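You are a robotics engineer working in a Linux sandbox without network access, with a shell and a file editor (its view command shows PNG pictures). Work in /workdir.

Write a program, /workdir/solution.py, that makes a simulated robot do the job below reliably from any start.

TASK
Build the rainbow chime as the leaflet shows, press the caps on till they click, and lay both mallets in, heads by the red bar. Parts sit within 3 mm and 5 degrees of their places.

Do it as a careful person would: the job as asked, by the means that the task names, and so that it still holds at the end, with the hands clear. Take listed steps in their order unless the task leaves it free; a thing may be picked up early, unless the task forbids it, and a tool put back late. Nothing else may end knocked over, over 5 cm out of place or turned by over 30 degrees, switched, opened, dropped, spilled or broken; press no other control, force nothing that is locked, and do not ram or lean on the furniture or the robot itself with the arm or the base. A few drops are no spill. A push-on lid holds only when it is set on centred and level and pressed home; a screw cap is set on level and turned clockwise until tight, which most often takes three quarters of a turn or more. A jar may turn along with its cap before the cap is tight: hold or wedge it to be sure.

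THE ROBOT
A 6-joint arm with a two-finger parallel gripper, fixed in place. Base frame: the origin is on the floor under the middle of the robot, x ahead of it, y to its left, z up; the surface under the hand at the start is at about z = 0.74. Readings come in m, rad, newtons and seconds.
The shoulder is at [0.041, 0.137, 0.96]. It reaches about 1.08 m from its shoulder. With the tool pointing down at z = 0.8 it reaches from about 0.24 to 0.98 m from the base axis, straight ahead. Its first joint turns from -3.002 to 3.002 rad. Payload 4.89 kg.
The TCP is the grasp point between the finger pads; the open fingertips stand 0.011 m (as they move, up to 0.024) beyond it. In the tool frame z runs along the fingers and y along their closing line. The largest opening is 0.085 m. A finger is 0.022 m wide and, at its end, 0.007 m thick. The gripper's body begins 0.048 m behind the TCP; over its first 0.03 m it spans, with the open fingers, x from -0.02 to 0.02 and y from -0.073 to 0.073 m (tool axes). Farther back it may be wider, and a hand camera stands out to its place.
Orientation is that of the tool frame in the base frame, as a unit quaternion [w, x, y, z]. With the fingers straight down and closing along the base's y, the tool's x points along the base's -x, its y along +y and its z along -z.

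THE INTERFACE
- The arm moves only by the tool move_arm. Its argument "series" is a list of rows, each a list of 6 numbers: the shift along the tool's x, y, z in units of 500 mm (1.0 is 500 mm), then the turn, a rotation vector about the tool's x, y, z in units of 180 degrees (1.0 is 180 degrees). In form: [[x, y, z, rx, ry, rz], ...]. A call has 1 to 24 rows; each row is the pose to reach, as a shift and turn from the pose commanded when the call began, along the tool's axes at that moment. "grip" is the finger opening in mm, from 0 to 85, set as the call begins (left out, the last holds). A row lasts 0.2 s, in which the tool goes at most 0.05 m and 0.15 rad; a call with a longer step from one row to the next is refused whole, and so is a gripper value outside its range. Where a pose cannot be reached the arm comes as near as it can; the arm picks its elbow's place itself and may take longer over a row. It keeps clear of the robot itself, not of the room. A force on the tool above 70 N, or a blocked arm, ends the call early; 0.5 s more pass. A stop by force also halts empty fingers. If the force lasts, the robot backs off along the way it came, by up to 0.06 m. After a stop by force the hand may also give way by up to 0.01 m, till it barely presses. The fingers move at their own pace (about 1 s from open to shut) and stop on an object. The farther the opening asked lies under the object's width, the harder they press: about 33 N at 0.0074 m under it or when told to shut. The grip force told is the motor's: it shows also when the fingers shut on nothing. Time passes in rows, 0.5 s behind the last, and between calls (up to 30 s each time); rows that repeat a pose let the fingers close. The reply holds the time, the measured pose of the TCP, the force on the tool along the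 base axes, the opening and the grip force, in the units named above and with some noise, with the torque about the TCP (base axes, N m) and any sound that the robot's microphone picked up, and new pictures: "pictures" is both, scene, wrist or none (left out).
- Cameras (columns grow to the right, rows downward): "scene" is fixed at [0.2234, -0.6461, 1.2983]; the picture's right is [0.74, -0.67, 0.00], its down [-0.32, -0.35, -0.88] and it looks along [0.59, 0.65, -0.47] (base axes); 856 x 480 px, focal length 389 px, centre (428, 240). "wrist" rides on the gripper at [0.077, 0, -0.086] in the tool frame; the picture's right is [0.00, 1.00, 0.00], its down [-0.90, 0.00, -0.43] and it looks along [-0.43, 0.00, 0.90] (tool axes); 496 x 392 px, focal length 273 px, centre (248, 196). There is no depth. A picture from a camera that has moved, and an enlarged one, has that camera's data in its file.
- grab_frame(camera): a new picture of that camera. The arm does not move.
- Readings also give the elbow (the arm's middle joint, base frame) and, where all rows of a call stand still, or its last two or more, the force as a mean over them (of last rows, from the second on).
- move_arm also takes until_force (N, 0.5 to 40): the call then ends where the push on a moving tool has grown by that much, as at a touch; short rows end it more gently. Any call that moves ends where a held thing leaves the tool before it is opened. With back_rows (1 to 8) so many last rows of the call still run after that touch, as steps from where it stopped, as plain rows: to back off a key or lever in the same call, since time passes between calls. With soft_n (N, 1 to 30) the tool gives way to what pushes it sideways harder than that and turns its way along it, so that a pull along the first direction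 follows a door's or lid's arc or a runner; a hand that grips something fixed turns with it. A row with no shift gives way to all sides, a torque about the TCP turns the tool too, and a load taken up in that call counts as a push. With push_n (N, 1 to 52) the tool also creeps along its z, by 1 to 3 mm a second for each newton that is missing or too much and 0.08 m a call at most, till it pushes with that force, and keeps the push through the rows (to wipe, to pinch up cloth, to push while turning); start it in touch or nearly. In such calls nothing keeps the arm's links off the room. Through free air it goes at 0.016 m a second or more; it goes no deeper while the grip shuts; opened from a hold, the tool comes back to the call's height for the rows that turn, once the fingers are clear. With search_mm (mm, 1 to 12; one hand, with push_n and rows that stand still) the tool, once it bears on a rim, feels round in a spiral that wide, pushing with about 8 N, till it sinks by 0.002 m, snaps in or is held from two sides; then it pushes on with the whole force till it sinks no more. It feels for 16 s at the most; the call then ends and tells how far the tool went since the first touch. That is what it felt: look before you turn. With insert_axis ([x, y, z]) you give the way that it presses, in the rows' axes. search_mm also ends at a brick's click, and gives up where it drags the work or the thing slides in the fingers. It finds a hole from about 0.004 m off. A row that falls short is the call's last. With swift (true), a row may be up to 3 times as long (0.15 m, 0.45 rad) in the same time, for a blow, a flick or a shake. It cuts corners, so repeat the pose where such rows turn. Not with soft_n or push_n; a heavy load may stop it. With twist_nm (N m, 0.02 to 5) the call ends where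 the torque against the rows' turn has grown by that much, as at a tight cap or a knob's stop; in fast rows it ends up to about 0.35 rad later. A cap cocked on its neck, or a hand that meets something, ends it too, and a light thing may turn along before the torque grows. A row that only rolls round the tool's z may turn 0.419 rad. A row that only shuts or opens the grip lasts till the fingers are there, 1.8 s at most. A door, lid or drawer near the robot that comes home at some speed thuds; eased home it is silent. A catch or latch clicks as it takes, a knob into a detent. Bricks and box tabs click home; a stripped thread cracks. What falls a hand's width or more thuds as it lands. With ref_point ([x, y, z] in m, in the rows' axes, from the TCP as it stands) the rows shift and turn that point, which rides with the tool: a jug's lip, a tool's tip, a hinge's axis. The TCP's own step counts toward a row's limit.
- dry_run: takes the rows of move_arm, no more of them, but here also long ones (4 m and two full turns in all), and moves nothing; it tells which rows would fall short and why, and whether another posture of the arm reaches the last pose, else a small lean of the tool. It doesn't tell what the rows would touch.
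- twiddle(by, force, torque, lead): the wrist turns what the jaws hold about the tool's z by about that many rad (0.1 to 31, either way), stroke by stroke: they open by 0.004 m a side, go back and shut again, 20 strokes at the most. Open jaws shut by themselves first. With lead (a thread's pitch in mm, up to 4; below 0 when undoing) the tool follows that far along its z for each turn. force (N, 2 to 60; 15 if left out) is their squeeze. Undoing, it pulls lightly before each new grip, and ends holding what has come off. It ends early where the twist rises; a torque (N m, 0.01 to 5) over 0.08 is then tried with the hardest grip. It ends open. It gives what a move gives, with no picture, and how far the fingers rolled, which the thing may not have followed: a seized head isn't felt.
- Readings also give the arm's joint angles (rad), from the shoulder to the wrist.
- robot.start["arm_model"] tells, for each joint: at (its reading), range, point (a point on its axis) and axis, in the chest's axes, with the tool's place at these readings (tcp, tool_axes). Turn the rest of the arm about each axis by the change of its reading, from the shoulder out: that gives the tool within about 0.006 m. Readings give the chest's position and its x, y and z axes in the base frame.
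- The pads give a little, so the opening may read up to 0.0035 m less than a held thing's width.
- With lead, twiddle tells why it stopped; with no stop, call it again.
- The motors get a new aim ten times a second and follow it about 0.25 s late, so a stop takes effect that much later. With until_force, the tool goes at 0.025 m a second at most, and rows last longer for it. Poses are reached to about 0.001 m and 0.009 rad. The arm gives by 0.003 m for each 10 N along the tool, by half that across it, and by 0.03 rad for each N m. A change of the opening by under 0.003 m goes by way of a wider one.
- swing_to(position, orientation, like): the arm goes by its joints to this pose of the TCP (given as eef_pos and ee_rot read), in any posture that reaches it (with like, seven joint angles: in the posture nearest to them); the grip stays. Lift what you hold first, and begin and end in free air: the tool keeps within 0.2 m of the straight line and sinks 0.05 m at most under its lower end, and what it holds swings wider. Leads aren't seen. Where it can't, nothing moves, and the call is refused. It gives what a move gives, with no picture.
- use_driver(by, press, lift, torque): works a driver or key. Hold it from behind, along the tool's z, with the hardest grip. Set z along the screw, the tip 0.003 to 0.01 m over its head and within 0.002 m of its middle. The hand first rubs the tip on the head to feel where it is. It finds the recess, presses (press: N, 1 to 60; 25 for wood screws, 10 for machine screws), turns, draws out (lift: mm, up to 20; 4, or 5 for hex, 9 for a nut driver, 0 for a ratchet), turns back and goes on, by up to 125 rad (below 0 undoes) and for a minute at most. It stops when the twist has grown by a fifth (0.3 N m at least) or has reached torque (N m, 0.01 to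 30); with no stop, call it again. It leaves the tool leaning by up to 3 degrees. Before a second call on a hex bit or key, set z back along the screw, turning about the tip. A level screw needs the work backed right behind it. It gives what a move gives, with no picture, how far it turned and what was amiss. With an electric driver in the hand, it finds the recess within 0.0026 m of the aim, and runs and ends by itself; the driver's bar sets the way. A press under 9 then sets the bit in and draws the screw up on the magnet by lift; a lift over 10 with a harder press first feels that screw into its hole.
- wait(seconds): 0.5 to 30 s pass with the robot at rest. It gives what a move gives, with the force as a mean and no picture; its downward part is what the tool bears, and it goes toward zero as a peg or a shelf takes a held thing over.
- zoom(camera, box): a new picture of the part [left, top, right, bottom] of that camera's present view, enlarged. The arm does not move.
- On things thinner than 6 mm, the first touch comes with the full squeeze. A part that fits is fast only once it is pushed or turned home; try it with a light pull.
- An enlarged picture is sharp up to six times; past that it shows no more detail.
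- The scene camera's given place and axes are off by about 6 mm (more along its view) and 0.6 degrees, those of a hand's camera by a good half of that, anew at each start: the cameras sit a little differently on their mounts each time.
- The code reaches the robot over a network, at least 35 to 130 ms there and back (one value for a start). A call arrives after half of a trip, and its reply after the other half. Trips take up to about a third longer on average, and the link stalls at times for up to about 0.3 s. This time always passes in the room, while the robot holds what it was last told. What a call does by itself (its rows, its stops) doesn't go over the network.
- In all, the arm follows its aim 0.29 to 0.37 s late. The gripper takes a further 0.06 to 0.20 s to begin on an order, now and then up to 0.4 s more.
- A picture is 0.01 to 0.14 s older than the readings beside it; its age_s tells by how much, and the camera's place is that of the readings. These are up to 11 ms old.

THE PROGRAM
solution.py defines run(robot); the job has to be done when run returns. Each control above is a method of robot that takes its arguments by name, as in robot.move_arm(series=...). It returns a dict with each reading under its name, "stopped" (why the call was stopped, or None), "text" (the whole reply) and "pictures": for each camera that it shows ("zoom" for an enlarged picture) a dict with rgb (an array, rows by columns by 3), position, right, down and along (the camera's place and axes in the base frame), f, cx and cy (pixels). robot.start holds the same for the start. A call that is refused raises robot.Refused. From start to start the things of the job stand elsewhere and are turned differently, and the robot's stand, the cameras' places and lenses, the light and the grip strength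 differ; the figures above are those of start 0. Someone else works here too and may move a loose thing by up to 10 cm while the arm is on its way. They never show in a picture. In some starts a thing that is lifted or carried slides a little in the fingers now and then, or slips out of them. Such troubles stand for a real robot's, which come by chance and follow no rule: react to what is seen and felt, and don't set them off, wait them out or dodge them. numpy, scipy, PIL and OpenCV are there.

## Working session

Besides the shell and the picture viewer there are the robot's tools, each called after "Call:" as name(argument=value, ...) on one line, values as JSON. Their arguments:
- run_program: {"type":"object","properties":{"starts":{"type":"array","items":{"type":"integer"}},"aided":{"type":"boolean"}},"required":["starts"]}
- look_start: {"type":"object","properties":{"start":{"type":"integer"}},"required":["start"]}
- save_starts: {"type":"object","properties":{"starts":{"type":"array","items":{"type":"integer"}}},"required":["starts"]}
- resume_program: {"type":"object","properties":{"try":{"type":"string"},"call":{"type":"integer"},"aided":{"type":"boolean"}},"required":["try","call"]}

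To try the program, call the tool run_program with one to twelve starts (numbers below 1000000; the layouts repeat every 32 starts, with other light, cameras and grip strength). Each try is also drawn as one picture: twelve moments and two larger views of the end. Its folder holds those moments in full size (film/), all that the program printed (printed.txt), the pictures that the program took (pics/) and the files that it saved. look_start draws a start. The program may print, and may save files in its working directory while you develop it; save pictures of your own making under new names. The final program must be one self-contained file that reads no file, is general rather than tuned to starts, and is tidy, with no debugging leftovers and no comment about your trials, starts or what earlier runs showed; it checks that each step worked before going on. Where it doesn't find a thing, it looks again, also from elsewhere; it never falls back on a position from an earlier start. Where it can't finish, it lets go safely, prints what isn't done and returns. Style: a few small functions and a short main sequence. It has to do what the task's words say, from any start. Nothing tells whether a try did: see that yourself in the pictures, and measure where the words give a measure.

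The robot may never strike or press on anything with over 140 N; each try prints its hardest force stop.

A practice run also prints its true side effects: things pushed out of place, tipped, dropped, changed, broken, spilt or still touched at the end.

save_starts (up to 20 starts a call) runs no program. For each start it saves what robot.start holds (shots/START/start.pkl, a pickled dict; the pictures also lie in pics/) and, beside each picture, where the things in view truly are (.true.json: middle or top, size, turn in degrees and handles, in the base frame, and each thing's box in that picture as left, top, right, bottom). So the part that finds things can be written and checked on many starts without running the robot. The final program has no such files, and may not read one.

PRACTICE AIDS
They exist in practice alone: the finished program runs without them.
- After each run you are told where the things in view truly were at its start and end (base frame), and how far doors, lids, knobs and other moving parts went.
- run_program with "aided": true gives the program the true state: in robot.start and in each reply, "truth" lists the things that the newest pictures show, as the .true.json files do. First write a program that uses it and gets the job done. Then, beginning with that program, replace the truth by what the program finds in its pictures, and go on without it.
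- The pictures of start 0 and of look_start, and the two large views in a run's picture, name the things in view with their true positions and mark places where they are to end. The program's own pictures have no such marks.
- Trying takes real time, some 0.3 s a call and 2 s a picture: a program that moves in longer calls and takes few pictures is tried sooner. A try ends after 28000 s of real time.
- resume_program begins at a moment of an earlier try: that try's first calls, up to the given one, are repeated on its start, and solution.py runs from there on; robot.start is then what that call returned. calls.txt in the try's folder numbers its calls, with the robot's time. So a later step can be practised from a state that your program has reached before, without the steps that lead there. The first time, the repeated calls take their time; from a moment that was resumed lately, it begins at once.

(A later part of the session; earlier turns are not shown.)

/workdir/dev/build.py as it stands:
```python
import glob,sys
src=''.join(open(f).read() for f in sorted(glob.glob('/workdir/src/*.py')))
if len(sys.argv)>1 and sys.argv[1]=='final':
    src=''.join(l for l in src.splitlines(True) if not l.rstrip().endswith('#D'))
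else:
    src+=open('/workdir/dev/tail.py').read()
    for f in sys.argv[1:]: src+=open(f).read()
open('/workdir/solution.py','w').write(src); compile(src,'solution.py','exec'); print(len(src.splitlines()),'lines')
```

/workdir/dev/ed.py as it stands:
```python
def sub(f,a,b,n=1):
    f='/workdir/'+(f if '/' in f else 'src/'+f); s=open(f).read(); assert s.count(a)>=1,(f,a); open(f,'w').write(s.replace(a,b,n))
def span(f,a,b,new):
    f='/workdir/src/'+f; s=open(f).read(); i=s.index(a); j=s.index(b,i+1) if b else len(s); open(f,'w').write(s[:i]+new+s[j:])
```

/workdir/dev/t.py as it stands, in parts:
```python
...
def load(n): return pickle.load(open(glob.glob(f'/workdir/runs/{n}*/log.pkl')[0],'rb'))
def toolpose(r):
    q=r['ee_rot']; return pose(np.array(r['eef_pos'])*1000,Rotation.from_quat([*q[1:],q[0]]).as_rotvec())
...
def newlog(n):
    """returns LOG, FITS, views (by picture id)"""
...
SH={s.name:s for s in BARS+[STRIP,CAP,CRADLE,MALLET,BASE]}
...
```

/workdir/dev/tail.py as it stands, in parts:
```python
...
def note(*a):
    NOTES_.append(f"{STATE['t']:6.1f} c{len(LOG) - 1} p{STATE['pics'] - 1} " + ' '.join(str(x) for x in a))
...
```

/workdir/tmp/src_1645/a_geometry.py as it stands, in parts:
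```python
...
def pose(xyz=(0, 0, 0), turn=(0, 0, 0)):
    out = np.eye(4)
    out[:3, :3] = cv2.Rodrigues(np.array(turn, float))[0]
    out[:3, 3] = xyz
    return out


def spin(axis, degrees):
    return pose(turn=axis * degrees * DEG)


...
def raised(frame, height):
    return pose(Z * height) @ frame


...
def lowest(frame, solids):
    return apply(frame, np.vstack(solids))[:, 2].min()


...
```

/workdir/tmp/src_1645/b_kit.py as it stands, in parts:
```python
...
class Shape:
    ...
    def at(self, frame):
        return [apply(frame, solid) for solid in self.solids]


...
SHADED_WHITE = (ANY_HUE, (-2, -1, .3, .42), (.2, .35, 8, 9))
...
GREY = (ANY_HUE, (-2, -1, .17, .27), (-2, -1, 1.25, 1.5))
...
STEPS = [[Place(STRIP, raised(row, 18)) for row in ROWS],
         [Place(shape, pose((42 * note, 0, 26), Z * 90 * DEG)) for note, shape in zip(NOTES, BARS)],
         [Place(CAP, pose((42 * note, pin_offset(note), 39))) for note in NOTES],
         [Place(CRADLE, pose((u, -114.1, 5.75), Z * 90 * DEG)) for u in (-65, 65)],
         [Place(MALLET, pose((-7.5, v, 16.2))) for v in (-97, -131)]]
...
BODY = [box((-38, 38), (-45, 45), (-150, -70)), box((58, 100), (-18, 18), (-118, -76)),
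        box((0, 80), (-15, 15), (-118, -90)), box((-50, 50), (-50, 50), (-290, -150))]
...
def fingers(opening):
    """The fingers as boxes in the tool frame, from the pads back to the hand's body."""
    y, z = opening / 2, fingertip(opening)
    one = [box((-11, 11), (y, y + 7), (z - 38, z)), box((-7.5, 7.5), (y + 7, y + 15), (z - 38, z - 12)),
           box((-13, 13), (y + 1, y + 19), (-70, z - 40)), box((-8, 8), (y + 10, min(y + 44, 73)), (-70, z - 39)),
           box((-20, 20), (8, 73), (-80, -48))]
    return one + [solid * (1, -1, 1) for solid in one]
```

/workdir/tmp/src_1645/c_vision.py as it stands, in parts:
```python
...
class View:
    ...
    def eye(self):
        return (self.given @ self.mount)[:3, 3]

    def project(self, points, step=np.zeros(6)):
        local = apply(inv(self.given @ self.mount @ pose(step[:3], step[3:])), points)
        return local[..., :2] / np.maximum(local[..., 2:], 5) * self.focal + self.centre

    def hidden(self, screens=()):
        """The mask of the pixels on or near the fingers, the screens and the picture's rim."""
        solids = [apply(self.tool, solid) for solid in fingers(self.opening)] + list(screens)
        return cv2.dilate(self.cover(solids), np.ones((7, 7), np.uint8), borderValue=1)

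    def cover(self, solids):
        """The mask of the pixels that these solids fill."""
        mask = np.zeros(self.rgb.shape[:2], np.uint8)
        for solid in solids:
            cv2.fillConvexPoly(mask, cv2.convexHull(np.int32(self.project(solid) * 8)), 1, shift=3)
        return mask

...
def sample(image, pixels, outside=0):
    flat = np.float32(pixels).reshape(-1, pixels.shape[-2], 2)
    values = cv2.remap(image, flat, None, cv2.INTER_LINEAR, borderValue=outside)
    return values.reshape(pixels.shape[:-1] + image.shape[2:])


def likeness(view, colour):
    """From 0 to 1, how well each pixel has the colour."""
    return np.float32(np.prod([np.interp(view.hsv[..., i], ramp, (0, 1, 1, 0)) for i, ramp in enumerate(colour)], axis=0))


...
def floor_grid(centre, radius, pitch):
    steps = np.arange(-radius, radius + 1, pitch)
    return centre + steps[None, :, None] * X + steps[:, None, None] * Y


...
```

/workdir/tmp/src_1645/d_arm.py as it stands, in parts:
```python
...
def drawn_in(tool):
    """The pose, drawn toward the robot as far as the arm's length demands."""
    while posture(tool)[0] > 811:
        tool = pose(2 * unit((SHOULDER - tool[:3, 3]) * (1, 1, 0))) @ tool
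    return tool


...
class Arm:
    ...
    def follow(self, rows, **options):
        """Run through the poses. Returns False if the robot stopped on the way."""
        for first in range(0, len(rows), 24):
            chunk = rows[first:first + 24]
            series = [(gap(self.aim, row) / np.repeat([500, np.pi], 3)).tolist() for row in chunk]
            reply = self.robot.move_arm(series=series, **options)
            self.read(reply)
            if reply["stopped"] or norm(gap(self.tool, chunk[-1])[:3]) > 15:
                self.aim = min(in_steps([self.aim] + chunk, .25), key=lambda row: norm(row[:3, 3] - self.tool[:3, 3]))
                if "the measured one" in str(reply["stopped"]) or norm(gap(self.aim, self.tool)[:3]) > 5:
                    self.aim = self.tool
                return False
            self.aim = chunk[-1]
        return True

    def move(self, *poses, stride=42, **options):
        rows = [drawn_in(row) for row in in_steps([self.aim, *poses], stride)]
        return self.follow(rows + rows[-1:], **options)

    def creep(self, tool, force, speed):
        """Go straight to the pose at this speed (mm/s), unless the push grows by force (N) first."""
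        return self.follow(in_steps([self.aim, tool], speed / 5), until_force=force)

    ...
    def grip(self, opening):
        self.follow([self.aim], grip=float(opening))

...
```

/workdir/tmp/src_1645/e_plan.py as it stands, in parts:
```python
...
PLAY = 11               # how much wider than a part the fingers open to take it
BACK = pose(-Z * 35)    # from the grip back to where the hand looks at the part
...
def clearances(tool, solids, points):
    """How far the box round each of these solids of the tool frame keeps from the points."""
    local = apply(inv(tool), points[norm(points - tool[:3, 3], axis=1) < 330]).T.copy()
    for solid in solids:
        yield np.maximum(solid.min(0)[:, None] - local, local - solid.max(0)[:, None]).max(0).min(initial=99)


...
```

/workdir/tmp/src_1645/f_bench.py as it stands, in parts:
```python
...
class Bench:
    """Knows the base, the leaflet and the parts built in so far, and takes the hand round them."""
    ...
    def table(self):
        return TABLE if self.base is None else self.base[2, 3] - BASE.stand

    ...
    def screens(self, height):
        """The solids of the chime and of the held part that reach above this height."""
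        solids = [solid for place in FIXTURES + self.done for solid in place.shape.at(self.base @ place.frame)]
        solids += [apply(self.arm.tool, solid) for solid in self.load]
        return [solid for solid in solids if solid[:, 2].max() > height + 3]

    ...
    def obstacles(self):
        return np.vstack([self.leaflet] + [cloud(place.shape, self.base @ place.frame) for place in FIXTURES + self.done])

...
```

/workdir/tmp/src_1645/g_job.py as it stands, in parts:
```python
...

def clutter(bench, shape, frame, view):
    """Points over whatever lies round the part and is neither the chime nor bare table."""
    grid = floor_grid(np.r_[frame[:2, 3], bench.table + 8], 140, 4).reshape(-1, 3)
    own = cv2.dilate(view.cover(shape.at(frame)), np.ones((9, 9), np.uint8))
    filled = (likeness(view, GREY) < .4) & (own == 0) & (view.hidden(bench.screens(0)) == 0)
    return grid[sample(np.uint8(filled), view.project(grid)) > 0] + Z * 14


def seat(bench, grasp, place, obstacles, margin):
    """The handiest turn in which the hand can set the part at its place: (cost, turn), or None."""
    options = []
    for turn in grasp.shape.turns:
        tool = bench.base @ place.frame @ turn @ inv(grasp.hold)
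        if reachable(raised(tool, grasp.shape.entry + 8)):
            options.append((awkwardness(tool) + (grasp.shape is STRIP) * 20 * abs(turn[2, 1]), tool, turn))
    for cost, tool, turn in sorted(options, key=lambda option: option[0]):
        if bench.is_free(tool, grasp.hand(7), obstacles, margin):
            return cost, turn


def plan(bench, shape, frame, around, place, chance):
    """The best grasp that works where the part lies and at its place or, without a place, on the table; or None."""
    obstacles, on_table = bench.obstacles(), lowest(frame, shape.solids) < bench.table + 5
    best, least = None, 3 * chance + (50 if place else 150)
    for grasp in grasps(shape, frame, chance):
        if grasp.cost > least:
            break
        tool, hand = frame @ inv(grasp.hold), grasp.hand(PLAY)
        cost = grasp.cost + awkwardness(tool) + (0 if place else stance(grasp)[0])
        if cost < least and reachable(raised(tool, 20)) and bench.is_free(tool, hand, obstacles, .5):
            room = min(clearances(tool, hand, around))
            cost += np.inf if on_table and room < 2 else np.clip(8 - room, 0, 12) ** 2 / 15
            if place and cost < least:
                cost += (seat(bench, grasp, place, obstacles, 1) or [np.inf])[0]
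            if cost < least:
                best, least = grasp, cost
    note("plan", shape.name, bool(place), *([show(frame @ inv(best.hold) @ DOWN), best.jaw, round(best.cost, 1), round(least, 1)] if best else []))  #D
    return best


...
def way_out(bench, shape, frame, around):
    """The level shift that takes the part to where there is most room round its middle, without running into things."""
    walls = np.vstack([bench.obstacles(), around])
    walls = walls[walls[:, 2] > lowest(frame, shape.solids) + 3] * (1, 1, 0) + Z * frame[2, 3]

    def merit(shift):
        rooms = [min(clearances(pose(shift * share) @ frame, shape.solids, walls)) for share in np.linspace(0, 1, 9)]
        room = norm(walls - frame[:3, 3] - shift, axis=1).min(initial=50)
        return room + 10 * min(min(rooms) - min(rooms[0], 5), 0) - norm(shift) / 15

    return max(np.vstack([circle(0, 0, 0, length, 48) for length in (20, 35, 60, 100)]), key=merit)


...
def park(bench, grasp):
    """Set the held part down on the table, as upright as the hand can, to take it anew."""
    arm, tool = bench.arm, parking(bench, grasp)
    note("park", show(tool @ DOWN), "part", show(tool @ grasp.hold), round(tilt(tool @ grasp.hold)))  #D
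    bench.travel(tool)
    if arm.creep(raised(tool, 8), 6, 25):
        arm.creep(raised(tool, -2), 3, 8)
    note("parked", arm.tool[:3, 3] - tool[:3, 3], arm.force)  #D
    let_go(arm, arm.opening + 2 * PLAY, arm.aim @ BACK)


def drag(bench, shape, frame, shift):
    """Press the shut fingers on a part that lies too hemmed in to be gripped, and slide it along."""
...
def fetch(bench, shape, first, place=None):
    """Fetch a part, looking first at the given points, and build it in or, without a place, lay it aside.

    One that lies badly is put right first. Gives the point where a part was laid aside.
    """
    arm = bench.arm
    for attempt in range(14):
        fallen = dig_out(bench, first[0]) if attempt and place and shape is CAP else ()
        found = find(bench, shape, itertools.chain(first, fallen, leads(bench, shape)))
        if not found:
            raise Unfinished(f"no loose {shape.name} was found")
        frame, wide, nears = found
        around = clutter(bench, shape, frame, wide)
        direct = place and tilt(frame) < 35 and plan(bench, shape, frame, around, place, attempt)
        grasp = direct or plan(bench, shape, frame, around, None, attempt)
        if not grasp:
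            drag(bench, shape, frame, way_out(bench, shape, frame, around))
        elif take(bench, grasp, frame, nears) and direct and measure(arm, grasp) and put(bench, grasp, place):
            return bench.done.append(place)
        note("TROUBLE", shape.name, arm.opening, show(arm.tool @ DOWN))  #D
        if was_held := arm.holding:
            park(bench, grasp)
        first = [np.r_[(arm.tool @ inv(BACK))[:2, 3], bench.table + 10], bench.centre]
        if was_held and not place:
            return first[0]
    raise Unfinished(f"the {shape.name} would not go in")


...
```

View /workdir/tmp/m.png

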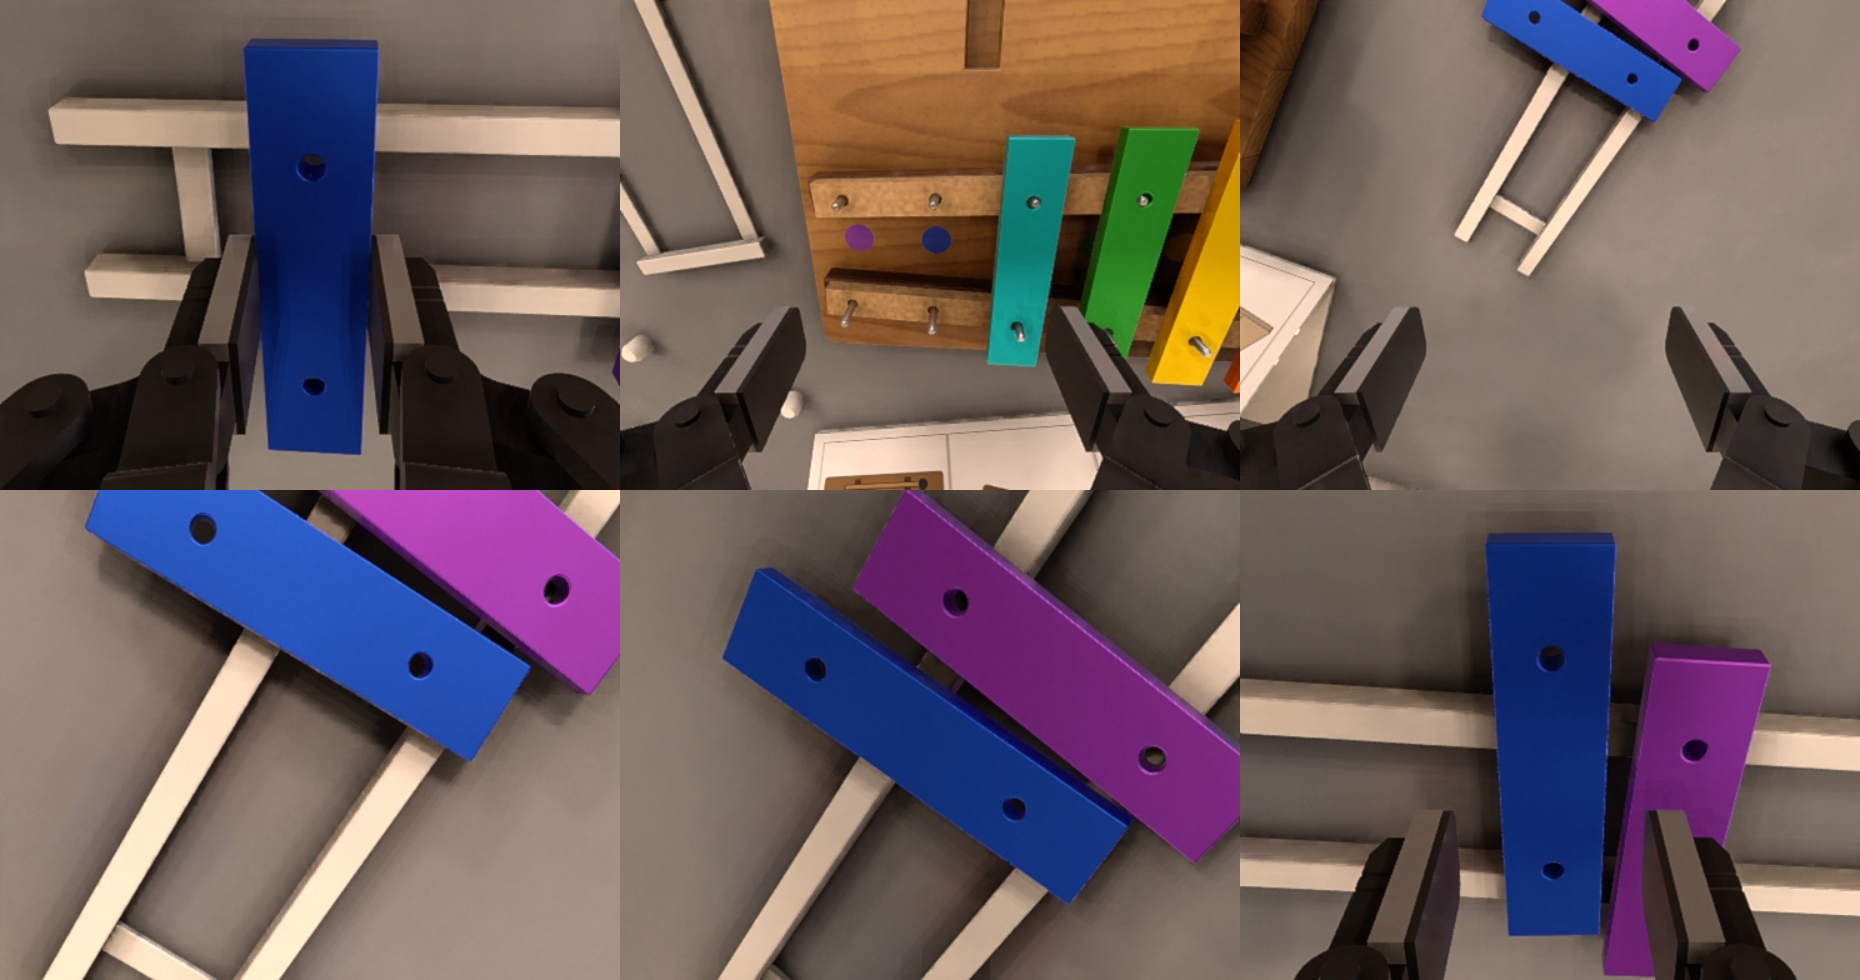

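```bash
cd /workdir; cat dev/t.py | head -40; python - <<'E'
import glob,pickle,re
for d in sorted(glob.glob('runs/0*/log.pkl')):
    run=d.split('/')[1]
    try: L=pickle.load(open(d,'rb'))
    except Exception as e: print(run,'ERR'); continue
    LOG=L[0] if isinstance(L,tuple) else L
    held=False; ev=[]; F=[]; n=0
    for i,x in enumerate(LOG):
        if 'grip_force' not in x: continue
        h=x['grip_force']>5 and x['width']>.0025
        if h: F.append(x['grip_force'])
        n+= h and not held
        if held and not h and 'grip' not in x['args']: ev.append((i,round(w*1000),round(x['eef_pos'][2]*1000)))
        held=h; w=x['width']
    if ev or run>'019': print(run,'grips',n,'F',round(sorted(F)[len(F)//2]) if F else 0,ev)
E
```

```text
"""offline helpers on top of the real sources"""
import glob,pickle,sys,os,time,json
src=''.join(open(f).read() for f in sorted(glob.glob('/workdir/src/*.py')))
open('/workdir/tmp/prog.py','w').write(src)
sys.path.insert(0,'/workdir/tmp')
from prog import *
import prog
prog.note=lambda *a: print(*a) if VERB else None
VERB=0
np.set_printoptions(precision=2,suppress=True,linewidth=200)
M0=pose((2.543,.62,1.61),(.43e-3,2.46e-3,4.75e-3))
def load(n): return pickle.load(open(glob.glob(f'/workdir/runs/{n}*/log.pkl')[0],'rb'))
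def toolpose(r):
    q=r['ee_rot']; return pose(np.array(r['eef_pos'])*1000,Rotation.from_quat([*q[1:],q[0]]).as_rotvec())
def oldviews(L,mount):
    p=L[0]['pictures']['wrist']; mount=pose(pose(turn=camera_turn(p))[:3,:3].T@(np.array(p['position'])-L[0]['eef_pos'])*1000)@mount
    out=[]
    for r in L:
        if 'eef_pos' in r: last=r
        for k,p in r['pictures'].items():
            if k!='scene':
                v=View(p,toolpose(last),last['width']*1000,mount); v.tag=r['tag']; v.raw=p['rgb']; v.truth=r.get('truth'); v.kind=k; out.append(v)
    return out
def save(n,ims,cols=3):
    if isinstance(ims,list):
        h=max(i.shape[0] for i in ims); w=max(i.shape[1] for i in ims); cols=min(cols,len(ims))
        W=np.zeros((h*((len(ims)+cols-1)//cols),w*cols,3),np.uint8)
        for k,i in enumerate(ims): W[k//cols*h:k//cols*h+i.shape[0],k%cols*w:k%cols*w+i.shape[1]]=i
        ims=W
    cv2.imwrite('/workdir/tmp/'+n+'.png',ims[...,::-1])
def overlay(v,shape=None,T=None,screens=(),txt='',crop=False,size=(496,392),hand=False):
    im=v.raw.copy(); s=1; o=np.zeros(2)
    if shape is not None:
        hid=v.hidden(screens); m=match(shape,T,v,hid,2)
        px=v.project(apply(T,shape.corners))
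        if crop:
            lo,hi=np.clip(px.min(0)-12,0,[495,391]),np.clip(px.max(0)+12,0,[495,391]); s=min(size[0]/(hi[0]-lo[0]+1),size[1]/(hi[1]-lo[1]+1),8); o=(lo+hi)/2-np.array(size)/2/s
    if not crop or shape is None: s=size[0]/496
    im=cv2.warpAffine(im,np.array([[s,0,-o[0]*s],[0,s,-o[1]*s]]),size,flags=cv2.INTER_CUBIC)
    if hand:
009_start10 grips 16 F 42 [(365, 15, 847)]
012_start36 grips 23 F 44 [(791, 14, 854)]
015_start37 grips 31 F 34 [(231, 25, 793), (360, 25, 841), (440, 25, 843)]
016_start40 grips 3 F 35 [(72, 20, 982), (95, 20, 983)]
019_start43 grips 28 F 32 []
020_start65 grips 23 F 21 [(49, 16, 806), (206, 25, 840), (510, 15, 844)]
020_start68 grips 20 F 44 []
020_start71 grips 8 F 21 [(279, 25, 844)]
020_start74 grips 20 F 35 []
```

```bash
cd /workdir/dev; python - <<'E'
from ed import *
sub('d_arm.py','''        """Run through the poses. Returns False if the robot stopped on the way."""
        for first''','''        """Run through the poses. Returns False if the robot stopped or lost its load on the way."""
        loaded = self.holding
        for first''')
sub('d_arm.py','''            self.aim = chunk[-1]
        return True
''','''            self.aim = chunk[-1]
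            if loaded and not self.holding:
                return False
        return True
''')
span('g_job.py','def clutter(','def seat(','''def clutter(bench, shape, frame, view):
    """Points over whatever lies round the part and is neither the chime nor bare table.

    Round a part that lies off the table, what is white is taken for a rest and so for no higher than the part.
    """
    height = lowest(frame, shape.solids) - bench.table
    grid = floor_grid(np.r_[frame[:2, 3], bench.table + np.clip(height + 6, 8, 18)], 140, 4).reshape(-1, 3)
    pixels, own = view.project(grid), cv2.dilate(view.cover(shape.at(frame)), np.ones((9, 9), np.uint8))
    filled = (likeness(view, GREY) < .4) & (own == 0) & (view.hidden(bench.screens(0)) == 0)
    is_rest = (5 < height < 18) & (sample(likeness(view, SHADED_WHITE), pixels) > .3)
    grid[:, 2] = bench.table + np.where(is_rest, height + 3, 21)
    return grid[sample(np.uint8(filled), pixels) > 0]


def walls(points, shape, frame):
    """Those of the points that stand higher than the part's underside."""
    return points[points[:, 2] > lowest(frame, shape.solids) + 4.5]


''')
sub('g_job.py','''    obstacles, on_table = bench.obstacles(), lowest(frame, shape.solids) < bench.table + 5
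''','''    obstacles, beside = bench.obstacles(), walls(around, shape, frame)
''')
sub('g_job.py','''            room = min(clearances(tool, hand, around))
            cost += np.inf if on_table and room < 2 else np.clip(8 - room, 0, 12) ** 2 / 15
''','''            cramped = np.clip(8 - min(clearances(tool, hand, around)), 0, 12) ** 2 / 15
            cost += cramped if min(clearances(tool, hand, beside)) > 2 else np.inf
''')
sub('g_job.py','''    walls = np.vstack([bench.obstacles(), around])
    walls = walls[walls[:, 2] > lowest(frame, shape.solids) + 3] * (1, 1, 0) + Z * frame[2, 3]
''','''    beside = walls(np.vstack([bench.obstacles(), around]), shape, frame) * (1, 1, 0) + Z * frame[2, 3]
''')
sub('g_job.py','shape.solids, walls)) for share','shape.solids, beside)) for share')
sub('g_job.py','room = norm(walls - frame','room = norm(beside - frame')
sub('g_job.py','''            return True
        arm.move(tool, stride=5)
''','''            return True
        if arm.holding:
            arm.move(tool, stride=5)
''')
sub('g_job.py','''        if not grasp:
            drag(''','''        if not grasp or attempt % 4 == 3:
            drag(''')
E
cat w4.py; grep -n "def drag" -A14 ../src/g_job.py | head -5
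```

```text
from t import *
ims=[]
for a in sys.argv[1:]:
    run,*ids=a.split(':'); L,F,V=newlog(run)
    for i in ids:
        fs=[f for f in F if int(i) in f['views']]
        if fs:
            f=max(fs,key=lambda f:f['out'][1]+.1*(len(f['views'])>1)); v=V(int(i),f['mount'])
            ims.append(overlay(v,SH[f['shape']],f['out'][0],f['screens'],txt=f"{run[4:]} p{i} {f['by']} {f['out'][1]:.2f}",size=(372,294)))
        else: ims.append(overlay(V(int(i)),txt=f'{run[4:]} p{i}',size=(372,294)))
save('m',ims,4)
212:def drag(bench, shape, frame, shift):
213-    """Press the shut fingers on a part that lies too hemmed in to be gripped, and slide it along."""
214-    arm, obstacles = bench.arm, bench.obstacles()
215-    top = np.r_[frame[:2, 3], apply(frame, shape.corners)[:, 2].max() + 1]
216-    tools = [pose(top) @ spin(Z, yaw) @ DOWN @ spin(Y, lean) @ pose((-11 * np.sign(lean), 0, -fingertip(0)))
```

```bash
cd /workdir/dev; python - <<'E'
from ed import *
sub('g_job.py','''    if arm.creep(raised(tool, 8), 6, 25):''','''    if arm.holding and arm.creep(raised(tool, 8), 6, 25):''')
E
sed -n 40,80p t.py | grep -n "def newlog" -A14; cat > w8.py <<'E'
from t import *
from types import SimpleNamespace as NS
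from multiprocessing import Pool
def one(run):
    L,F,V=newlog(run); base=None; out=[]
    pic=-1; call_of={}
    for i,d in enumerate(L):
        for _ in d['pictures']: pic+=1; call_of[pic]=i
    for f in F:
        if f['shape']=='base' and f['out'][1]>.5: base=f['out'][0]
        if f['by']=='take' and len(f['views'])==1 and f['out'][1]>.4:
            shape=SH[f['shape']]; frame=f['guess']; v=V(f['views'][0]-4,f['mount'])
            b=Bench(NS(holding=False,tool=np.eye(4))); b.base=base
            k=[i for i,s in enumerate(STEPS) if any(p.shape is shape for p in s)][0]
            b.done=[p for s in STEPS[:k] for p in s]
            c=call_of[f['views'][0]]; tool=toolpose(L[c-1])@inv(BACK); w=L[c-1]['width']*1000
            around=clutter(b,shape,frame,v); hand=fingers(w-PLAY)[::5]+fingers(w)+BODY
            r=min(clearances(tool,hand,walls(around,shape,frame)))
            out.append(f"{shape.name[:3]}{f['views'][0] if r<5 else ''}:{r:.0f}")
    return run+' '+' '.join(out)
runs=sorted(d.split('/')[-2] for a in sys.argv[1:] for d in glob.glob(f'/workdir/runs/{a}*/log.pkl'))
for s in Pool(4).map(one,runs): print(s)
E
python w8.py 020 017 016 015
```

```text
13:def newlog(n):
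14-    """returns LOG, FITS, views (by picture id)"""
15-    L,F=load(n); V=[]
16-    for i,r in enumerate(L):
17-        if 'eef_pos' in r: last=r
18-        for k,p in r['pictures'].items(): V.append((i,p,last))
19-    class Lazy:
20-        def __len__(s): return len(V)
21-        def __call__(s,i,mount=None):
22-            c,p,last=V[i]; p=dict(p); p['rgb']=cv2.imdecode(p['rgb'],1)
23-            v=View(p,toolpose(last),last['width']*1000,F[-1]['mount'] if mount is None else mount); v.id=i; v.call=c; return v
24-    return L,F,Lazy()
25-SH={s.name:s for s in BARS+[STRIP,CAP,CRADLE,MALLET,BASE]}
26-def fitpic(f,V,**k):
27-    v=V(f['views'][-1],f['mount'])
015_start33 cor:10 cor:99 cor:78 red88:2 ora96:4 yel:5 yel:99 gre125:4 tea:59 blu:25 blu:99 pur:79 cap:43 cap:39 cap:19 cap:19 cap:10 cap:99 cap:18 cap:12 cap:22 cap:15 cra:25 cra:67 cra:47 mal:7 mal:49
015_start35 cor:10 cor:46 cor:11 red57:1 ora65:2 yel73:2 gre81:2 tea:60 blu:24 blu:99 pur:99 pur:99 cap:15 cap:33 cap:11 cap:21 cap:31 cap:31 cap:34 cap:50 cap:8 cap:25 cap:20 cap:21 cra:28 cra:99 cra:35 mal:6 mal:28 mal:9 mal:8 mal:24
015_start37 cor:9 cor:36 cor:99 red68:3 red:12 ora82:2 ora87:-2 yel95:3 gre103:2 tea:59 blu:26 blu:29 pur:74 pur:99 pur:99 cap:20 cap:21 cap:99 cap:18 cap:11 cap:17 cap:34 cap:18 cap:10 cap:30 cra270:3 cra:99 cra:99 mal:7 mal317:1 mal329:2
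015_start38 cor:12 cor:99 cor:99 red66:2 ora74:2 yel82:3 gre90:4 gre:99 tea:60 blu:26 pur:79 pur:16 cap:15 cap:10 cap:9 cap:20 cap:18 cap:19 cap:12 cap:18 cap:18 cap:30 cap236:4 cap:27 cap:21 cra:25 cra:99 cra:59 mal:10 mal:99 mal:22
016_start33 cor:10 cor:55 cor:99 cor:99 cor:23 cor:99 cor:99 cor:99 cor:16 cor:22 cor:23 cor:14 red216:2 ora224:3 yel232:3 yel243:-0 gre251:3 tea:58 tea270:3 blu:24 pur:72 pur:99 pur:99 cap:10 cap:19 cap:42 cap:25 cap:14 cap:21 cap:20 cap:9 cap:15 cap:15 cra:28 cra:65
016_start39 cor:7 cor:50 cor:94 red57:3 red:11 ora71:3 yel79:3 gre87:2 tea:53 blu:25 blu:99 pur:87 cap:13 cap:9 cap:28 cap:34 cap:51 cap:19 cap:64
016_start40 cor:12 cor:99 cor:99
016_start41 cor:12 cor:51 cor:17 red57:2 ora65:3 yel73:2 gre81:3 gre:99 gre:14 gre:16 gre:23 tea:58 blu:23 pur:81 pur:19 cap:9 cap:9 cap:25 cap:10 cap195:4 cap:21 cap:21 cap:40 cap:37 cap:28 cap:32 cra:20 cra:99 cra:50 mal:10 mal:99 mal:17
017_start33 cor:10 cor:82 cor:99 cor:10 cor:12 cor:12 cor:11 cor:16 cor:12 cor:17 cor:11 cor:16 red119:2 ora127:3 yel:5 gre143:3 gre:10 tea:59 blu:24 pur:78 pur:99 cap:10 cap:12 cap:42 cap:42 cap:18 cap:19 cap:8 cap:16 cap:17 cap:19 cap:16 cra:26 cra:66 cra:70 mal:8 mal:18 mal367:2
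017_start40 cor:11 cor:50 cor:99 cor:99 red71:2 ora79:4 yel87:4 gre95:1 tea:61 tea:99 blu:24 pur:82 pur:99 cap:8 cap:26 cap:12 cap:99 cap:28 cap:12 cap:19 cap:13 cap:64
017_start42 cor:8 cor:58 cor:32 red66:1 ora74:2 yel82:4 yel:99 yel98:4 gre106:2 tea:61 blu:23 blu:99 pur:58 cap:10 cap:22 cap:21 cap:13 cap:16 cap:31 cap:22 cap:17 cap:18
017_start43 cor:12 cor:61 cor:40 red57:1 ora65:2 yel73:3 gre81:3 tea:61 tea:99 blu:22 blu:99 pur:99 cap:17 cap:8 cap:30 cap:8 cap:22 cap:5 cap:49 cap:11 cap:20 cap:36 cra:27 cra:59
020_start65 cor:10 cor:8 cor:82 red56:3 ora64:2 yel72:4 yel:18 gre95:3 tea:58 blu:23 pur:81 cap:30 cap:19 cap:19 cap:8 cap:16 cap:20 cap:17 cap:9 cra:26 cra:66 mal:7 mal:19
020_start68 cor:9 cor:99 red51:2 ora59:4 yel67:2 gre75:4 tea:60 blu:25 pur:87 cap:8 cap:28 cap:12 cap:10 cap:28 cap:40 cap:53 cra:26 cra:28 mal:6 mal:25
020_start71 cor:12 cor:46 red51:2 ora59:3 yel:6 gre75:4 tea:59 blu:24 blu102:-3 blu107:-2 blu112:-3 blu117:-2 blu122:-2 blu127:-2 blu132:-2 blu137:-2 blu142:-3 blu147:-2 blu152:-3 blu157:-3 blu162:-3
020_start74 cor:9 cor:29 red51:2 ora59:1 yel67:3 gre75:3 tea:59 blu:22 pur:80 cap:10 cap:19 cap:19 cap:16 cap:17 cap:49 cap:22 cra:77 cra:47 mal230:5 mal:18
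```

```bash
cd /workdir/dev; python - <<'E'
from ed import *
sub('g_job.py','np.where(is_rest, height + 3, 21)','np.where(is_rest, height + 3, 18)')
sub('g_job.py','hand, beside)) > 2 else','hand, beside)) > 1.5 else')
E
python w8.py 020 017 015 012 | sed -E 's/ [a-z]+:[0-9]+//g'
```

```text
012_start35
012_start36 cap82:-2
015_start33 red88:3 ora96:4 gre125:4
015_start35 red57:1 ora65:3 yel73:3 gre81:4
015_start37 red68:3 ora82:3 ora87:-2 yel95:5 gre103:5 cra270:4 mal317:1 mal329:1
015_start38 red66:2 ora74:3 gre90:4 cap236:4
017_start33 red119:2 ora127:4 gre143:3 mal367:1
017_start40 red71:4 ora79:4 gre95:4
017_start42 red66:2 ora74:3 yel98:5 gre106:4
017_start43 red57:2 ora65:2 yel73:3 gre81:3
020_start65 red56:3 ora64:2 yel72:4 gre95:3
020_start68 red51:3 ora59:4 yel67:3 gre75:4
020_start71 red51:3 ora59:4 blu102:-3 blu107:-2 blu112:-3 blu117:-3 blu122:-2 blu127:-2 blu132:-2 blu137:-2 blu142:-3 blu147:-2 blu152:-3 blu157:-3 blu162:-3
020_start74 red51:2 ora59:4 yel67:3 gre75:3
```

```bash
cd /workdir/dev; cat > hook_near.py <<'E'


# ---- development only: let chosen parts fall near where they were taken, among their neighbours
NEAR = None
_put = put
def put(bench, grasp, place):
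    global NEAR
    arm = bench.arm
    if NEAR is None:
        R = np.random.default_rng(int(abs(bench.base[:3, 3].sum()) * 1000))
        NEAR = {'R': R, 'left': [STEPS[0][0], STEPS[1][R.integers(0, 2)], STEPS[1][R.integers(2, 6)], STEPS[2][R.integers(0, 3)], STEPS[4][0]]}
    if place not in NEAR['left']:
        return _put(bench, grasp, place)
    NEAR['left'].remove(place)
    R = NEAR['R']
    part = arm.tool @ grasp.hold
    side = part[:3, 1] * R.choice([-1, 1]) * R.uniform(10, 45) + part[:3, 0] * R.uniform(-15, 15)
    tool = drawn_in(pose(side * (1, 1, 0) + Z * R.uniform(10, 50)) @ arm.aim @ spin(Z, R.uniform(-15, 15)))
    arm.move(tool); arm.grip(min(grasp.width + 25, 85))
    note('DROP', place.shape.name, side.round())
    return False
E
python build.py hook_near.py
```

```text
1350 lines
```

Call:
run_program(starts=[71,34,37,44], aided=true)

```text
start 71: the program ran to its end; ended at 1233 s after 909 calls; force stops 0; side effects: chime mallet0 on the floor; picture: runs/021_start71/film.png
truly, at the start (base frame, m): chime base middle [0.78, 0.098, 0.769], turned -101.0 degrees; cork strip middle [0.712, -0.117, 0.754], turned 0.0 degrees; cork strip middle [0.712, -0.164, 0.754], turned 0.0 degrees; red chime bar middle [0.768, 0.409, 0.754], turned -97.0 degrees; orange chime bar middle [0.62, 0.427, 0.754], turned -97.0 degrees; yellow chime bar middle [0.868, 0.397, 0.754], turned -97.0 degrees; green chime bar middle [0.669, 0.421, 0.754], turned -97.0 degrees; teal chime bar middle [0.57, 0.433, 0.754], turned -97.0 degrees; blue chime bar middle [0.818, 0.403, 0.754], turned -97.0 degrees; purple chime bar middle [0.719, 0.415, 0.754], turned -97.0 degrees; mallet cradle middle [0.571, -0.249, 0.754], turned -93.0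 degrees; mallet cradle middle [0.679, -0.287, 0.754], turned -105.0 degrees; chime mallet middle [0.549, 0.061, 0.764], turned -93.0 degrees; chime mallet middle [0.586, 0.059, 0.764], turned -93.0 degrees; pin cap middle [0.86, -0.226, 0.747], turned -129.0 degrees; pin cap middle [0.952, -0.286, 0.747], turned -32.0 degrees
truly, at the end (base frame, m): chime base middle [0.778, 0.098, 0.769], turned -100.0 degrees; cork strip middle [0.851, 0.084, 0.776], turned 77.0 degrees; cork strip middle [0.784, 0.097, 0.776], turned 82.0 degrees; red chime bar middle [0.841, 0.215, 0.784], turned 169.0 degrees; orange chime bar middle [0.833, 0.174, 0.784], turned 170.0 degrees; yellow chime bar middle [0.826, 0.131, 0.784], turned 170.0 degrees; green chime bar middle [0.818, 0.091, 0.784], turned 169.0 degrees; teal chime bar middle [0.81, 0.049, 0.784], turned 170.0 degrees; blue chime bar middle [0.803, 0.009, 0.784], turned 170.0 degrees; purple chime bar middle [0.795, -0.033, 0.784], turned 170.0 degrees; mallet cradle middle [0.717, 0.175, 0.764], turned -100.0 degrees; mallet cradle middle [0.694, 0.047, 0.764], turned -100.0 degrees; chime mallet middle [0.317, 0.199, 0.009], turned 136.0 degrees; chime mallet middle [0.726, 0.12, 0.774], turned -101.0 degrees; pin cap middle [0.841, 0.044, 0.797], turned -105.0 degrees; pin cap middle [0.823, -0.038, 0.797], turned -8.0 degrees
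Stopped: no loose mallet was found. Not built in: mallet.
troubles 5 calls 910

start 34: the program ran to its end; ended at 1449 s after 1045 calls; force stops 0; side effects: none; picture: runs/021_start34/film.png
truly, at the start (base frame, m): chime base middle [0.769, 0.124, 0.769], turned 88.0 degrees; cork strip middle [0.739, -0.109, 0.754], turned 12.0 degrees; cork strip middle [0.749, -0.155, 0.754], turned 12.0 degrees; red chime bar middle [0.802, 0.398, 0.754], turned -82.0 degrees; orange chime bar middle [0.654, 0.377, 0.754], turned -82.0 degrees; yellow chime bar middle [0.901, 0.412, 0.754], turned -82.0 degrees; green chime bar middle [0.703, 0.384, 0.754], turned -82.0 degrees; teal chime bar middle [0.604, 0.37, 0.754], turned -82.0 degrees; blue chime bar middle [0.852, 0.405, 0.754], turned -82.0 degrees; purple chime bar middle [0.753, 0.391, 0.754], turned -82.0 degrees; mallet cradle middle [0.573, -0.274, 0.754], turned 39.0 degrees; mallet cradle middle [0.806, -0.347, 0.754], turned 22.0 degrees; chime mallet middle [0.58, 0.135, 0.764], turned -89.0 degrees; chime mallet middle [0.616, 0.136, 0.764], turned -89.0 degrees; pin cap middle [0.951, -0.249, 0.747], turned 132.0 degrees; pin cap middle [1.001, -0.279, 0.747], turned 166.0 degrees
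truly, at the end (base frame, m): chime base middle [0.768, 0.124, 0.769], turned 88.0 degrees; cork strip middle [0.694, 0.127, 0.776], turned 86.0 degrees; cork strip middle [0.761, 0.124, 0.776], turned -89.0 degrees; red chime bar middle [0.723, 0.0, 0.784], turned 178.0 degrees; orange chime bar middle [0.725, 0.041, 0.784], turned 178.0 degrees; yellow chime bar middle [0.727, 0.083, 0.784], turned 178.0 degrees; green chime bar middle [0.729, 0.125, 0.784], turned 178.0 degrees; teal chime bar middle [0.729, 0.168, 0.784], turned 178.0 degrees; blue chime bar middle [0.73, 0.209, 0.784], turned 178.0 degrees; purple chime bar middle [0.731, 0.251, 0.784], turned 178.0 degrees; mallet cradle middle [0.84, 0.057, 0.764], turned 89.0 degrees; mallet cradle middle [0.844, 0.187, 0.764], turned 88.0 degrees; chime mallet middle [0.824, 0.115, 0.774], turned 89.0 degrees; chime mallet middle [0.858, 0.114, 0.774], turned 88.0 degrees; pin cap middle [0.698, 0.169, 0.797], turned 161.0 degrees; pin cap middle [0.701, 0.21, 0.797], turned -166.0 degrees
troubles 21 calls 1046

start 37: the program ran to its end; ended at 1216 s after 894 calls; force stops 0; side effects: none; picture: runs/021_start37/film.png
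truly, at the start (base frame, m): chime base middle [0.816, 0.118, 0.769], turned -80.0 degrees; cork strip middle [0.767, -0.115, 0.754], turned -3.0 degrees; cork strip middle [0.764, -0.162, 0.754], turned -3.0 degrees; red chime bar middle [0.825, 0.382, 0.754], turned -87.0 degrees; orange chime bar middle [0.675, 0.374, 0.754], turned -87.0 degrees; yellow chime bar middle [0.925, 0.387, 0.754], turned -87.0 degrees; green chime bar middle [0.725, 0.377, 0.754], turned -87.0 degrees; teal chime bar middle [0.625, 0.372, 0.754], turned -87.0 degrees; blue chime bar middle [0.875, 0.384, 0.754], turned -87.0 degrees; purple chime bar middle [0.775, 0.379, 0.754], turned -87.0 degrees; mallet cradle middle [0.566, -0.081, 0.754], turned -10.0 degrees; mallet cradle middle [1.042, -0.268, 0.754], turned 11.0 degrees; chime mallet middle [0.605, 0.114, 0.764], turned -87.0 degrees; chime mallet middle [0.642, 0.116, 0.764], turned -87.0 degrees; pin cap middle [0.979, -0.189, 0.747], turned -33.0 degrees; pin cap middle [0.983, -0.229, 0.747], turned 67.0 degrees
truly, at the end (base frame, m): chime base middle [0.816, 0.118, 0.769], turned -80.0 degrees; cork strip middle [0.889, 0.131, 0.776], turned -83.0 degrees; cork strip middle [0.823, 0.119, 0.776], turned -78.0 degrees; red chime bar middle [0.835, 0.248, 0.784], turned -170.0 degrees; orange chime bar middle [0.842, 0.209, 0.784], turned -170.0 degrees; yellow chime bar middle [0.849, 0.167, 0.784], turned -170.0 degrees; green chime bar middle [0.856, 0.125, 0.784], turned -170.0 degrees; teal chime bar middle [0.862, 0.084, 0.784], turned -170.0 degrees; blue chime bar middle [0.87, 0.042, 0.784], turned -170.0 degrees; purple chime bar middle [0.877, 0.0, 0.784], turned -170.0 degrees; mallet cradle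 middle [0.732, 0.17, 0.764], turned -80.0 degrees; mallet cradle middle [0.755, 0.041, 0.764], turned -80.0 degrees; chime mallet middle [0.758, 0.116, 0.774], turned -80.0 degrees; chime mallet middle [0.727, 0.109, 0.774], turned -80.0 degrees; pin cap middle [0.9, 0.047, 0.797], turned -20.0 degrees; pin cap middle [0.889, 0.131, 0.797], turned 83.0 degrees
troubles 10 calls 895

start 44: the program ran to its end; ended at 1253 s after 920 calls; force stops 0; side effects: none; picture: runs/021_start44/film.png
truly, at the start (base frame, m): chime base middle [0.853, 0.004, 0.769], turned -92.0 degrees; cork strip middle [0.786, -0.219, 0.754], turned 1.0 degrees; cork strip middle [0.787, -0.266, 0.754], turned 1.0 degrees; red chime bar middle [0.814, 0.258, 0.754], turned -79.0 degrees; orange chime bar middle [0.667, 0.23, 0.754], turned -79.0 degrees; yellow chime bar middle [0.912, 0.277, 0.754], turned -79.0 degrees; green chime bar middle [0.716, 0.239, 0.754], turned -79.0 degrees; teal chime bar middle [0.618, 0.22, 0.754], turned -79.0 degrees; blue chime bar middle [0.863, 0.268, 0.754], turned -79.0 degrees; purple chime bar middle [0.765, 0.249, 0.754], turned -79.0 degrees; mallet cradle middle [0.708, -0.45, 0.754], turned 165.0 degrees; mallet cradle middle [0.643, -0.329, 0.754], turned 173.0 degrees; chime mallet middle [0.653, 0.032, 0.764], turned -83.0 degrees; chime mallet middle [0.689, 0.037, 0.764], turned -83.0 degrees; pin cap middle [0.856, -0.352, 0.747], turned 89.0 degrees; pin cap middle [0.957, -0.364, 0.747], turned 106.0 degrees
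truly, at the end (base frame, m): chime base middle [0.853, 0.004, 0.769], turned -92.0 degrees; cork strip middle [0.927, 0.001, 0.776], turned -94.0 degrees; cork strip middle [0.859, 0.004, 0.776], turned -89.0 degrees; red chime bar middle [0.897, 0.128, 0.784], turned -2.0 degrees; orange chime bar middle [0.896, 0.086, 0.784], turned 178.0 degrees; yellow chime bar middle [0.894, 0.045, 0.784], turned -2.0 degrees; green chime bar middle [0.893, 0.003, 0.784], turned 178.0 degrees; teal chime bar middle [0.892, -0.039, 0.784], turned -2.0 degrees; blue chime bar middle [0.891, -0.082, 0.784], turned -1.0 degrees; purple chime bar middle [0.889, -0.124, 0.784], turned -2.0 degrees; mallet cradle middle [0.777, -0.06, 0.764], turned -92.0 degrees; mallet cradle middle [0.781, 0.071, 0.764], turned -91.0 degrees; chime mallet middle [0.797, 0.012, 0.774], turned -92.0 degrees; chime mallet middle [0.761, 0.012, 0.774], turned -92.0 degrees; pin cap middle [0.93, 0.044, 0.797], turned -132.0 degrees; pin cap middle [0.927, 0.002, 0.797], turned 134.0 degrees
troubles 11 calls 921
```

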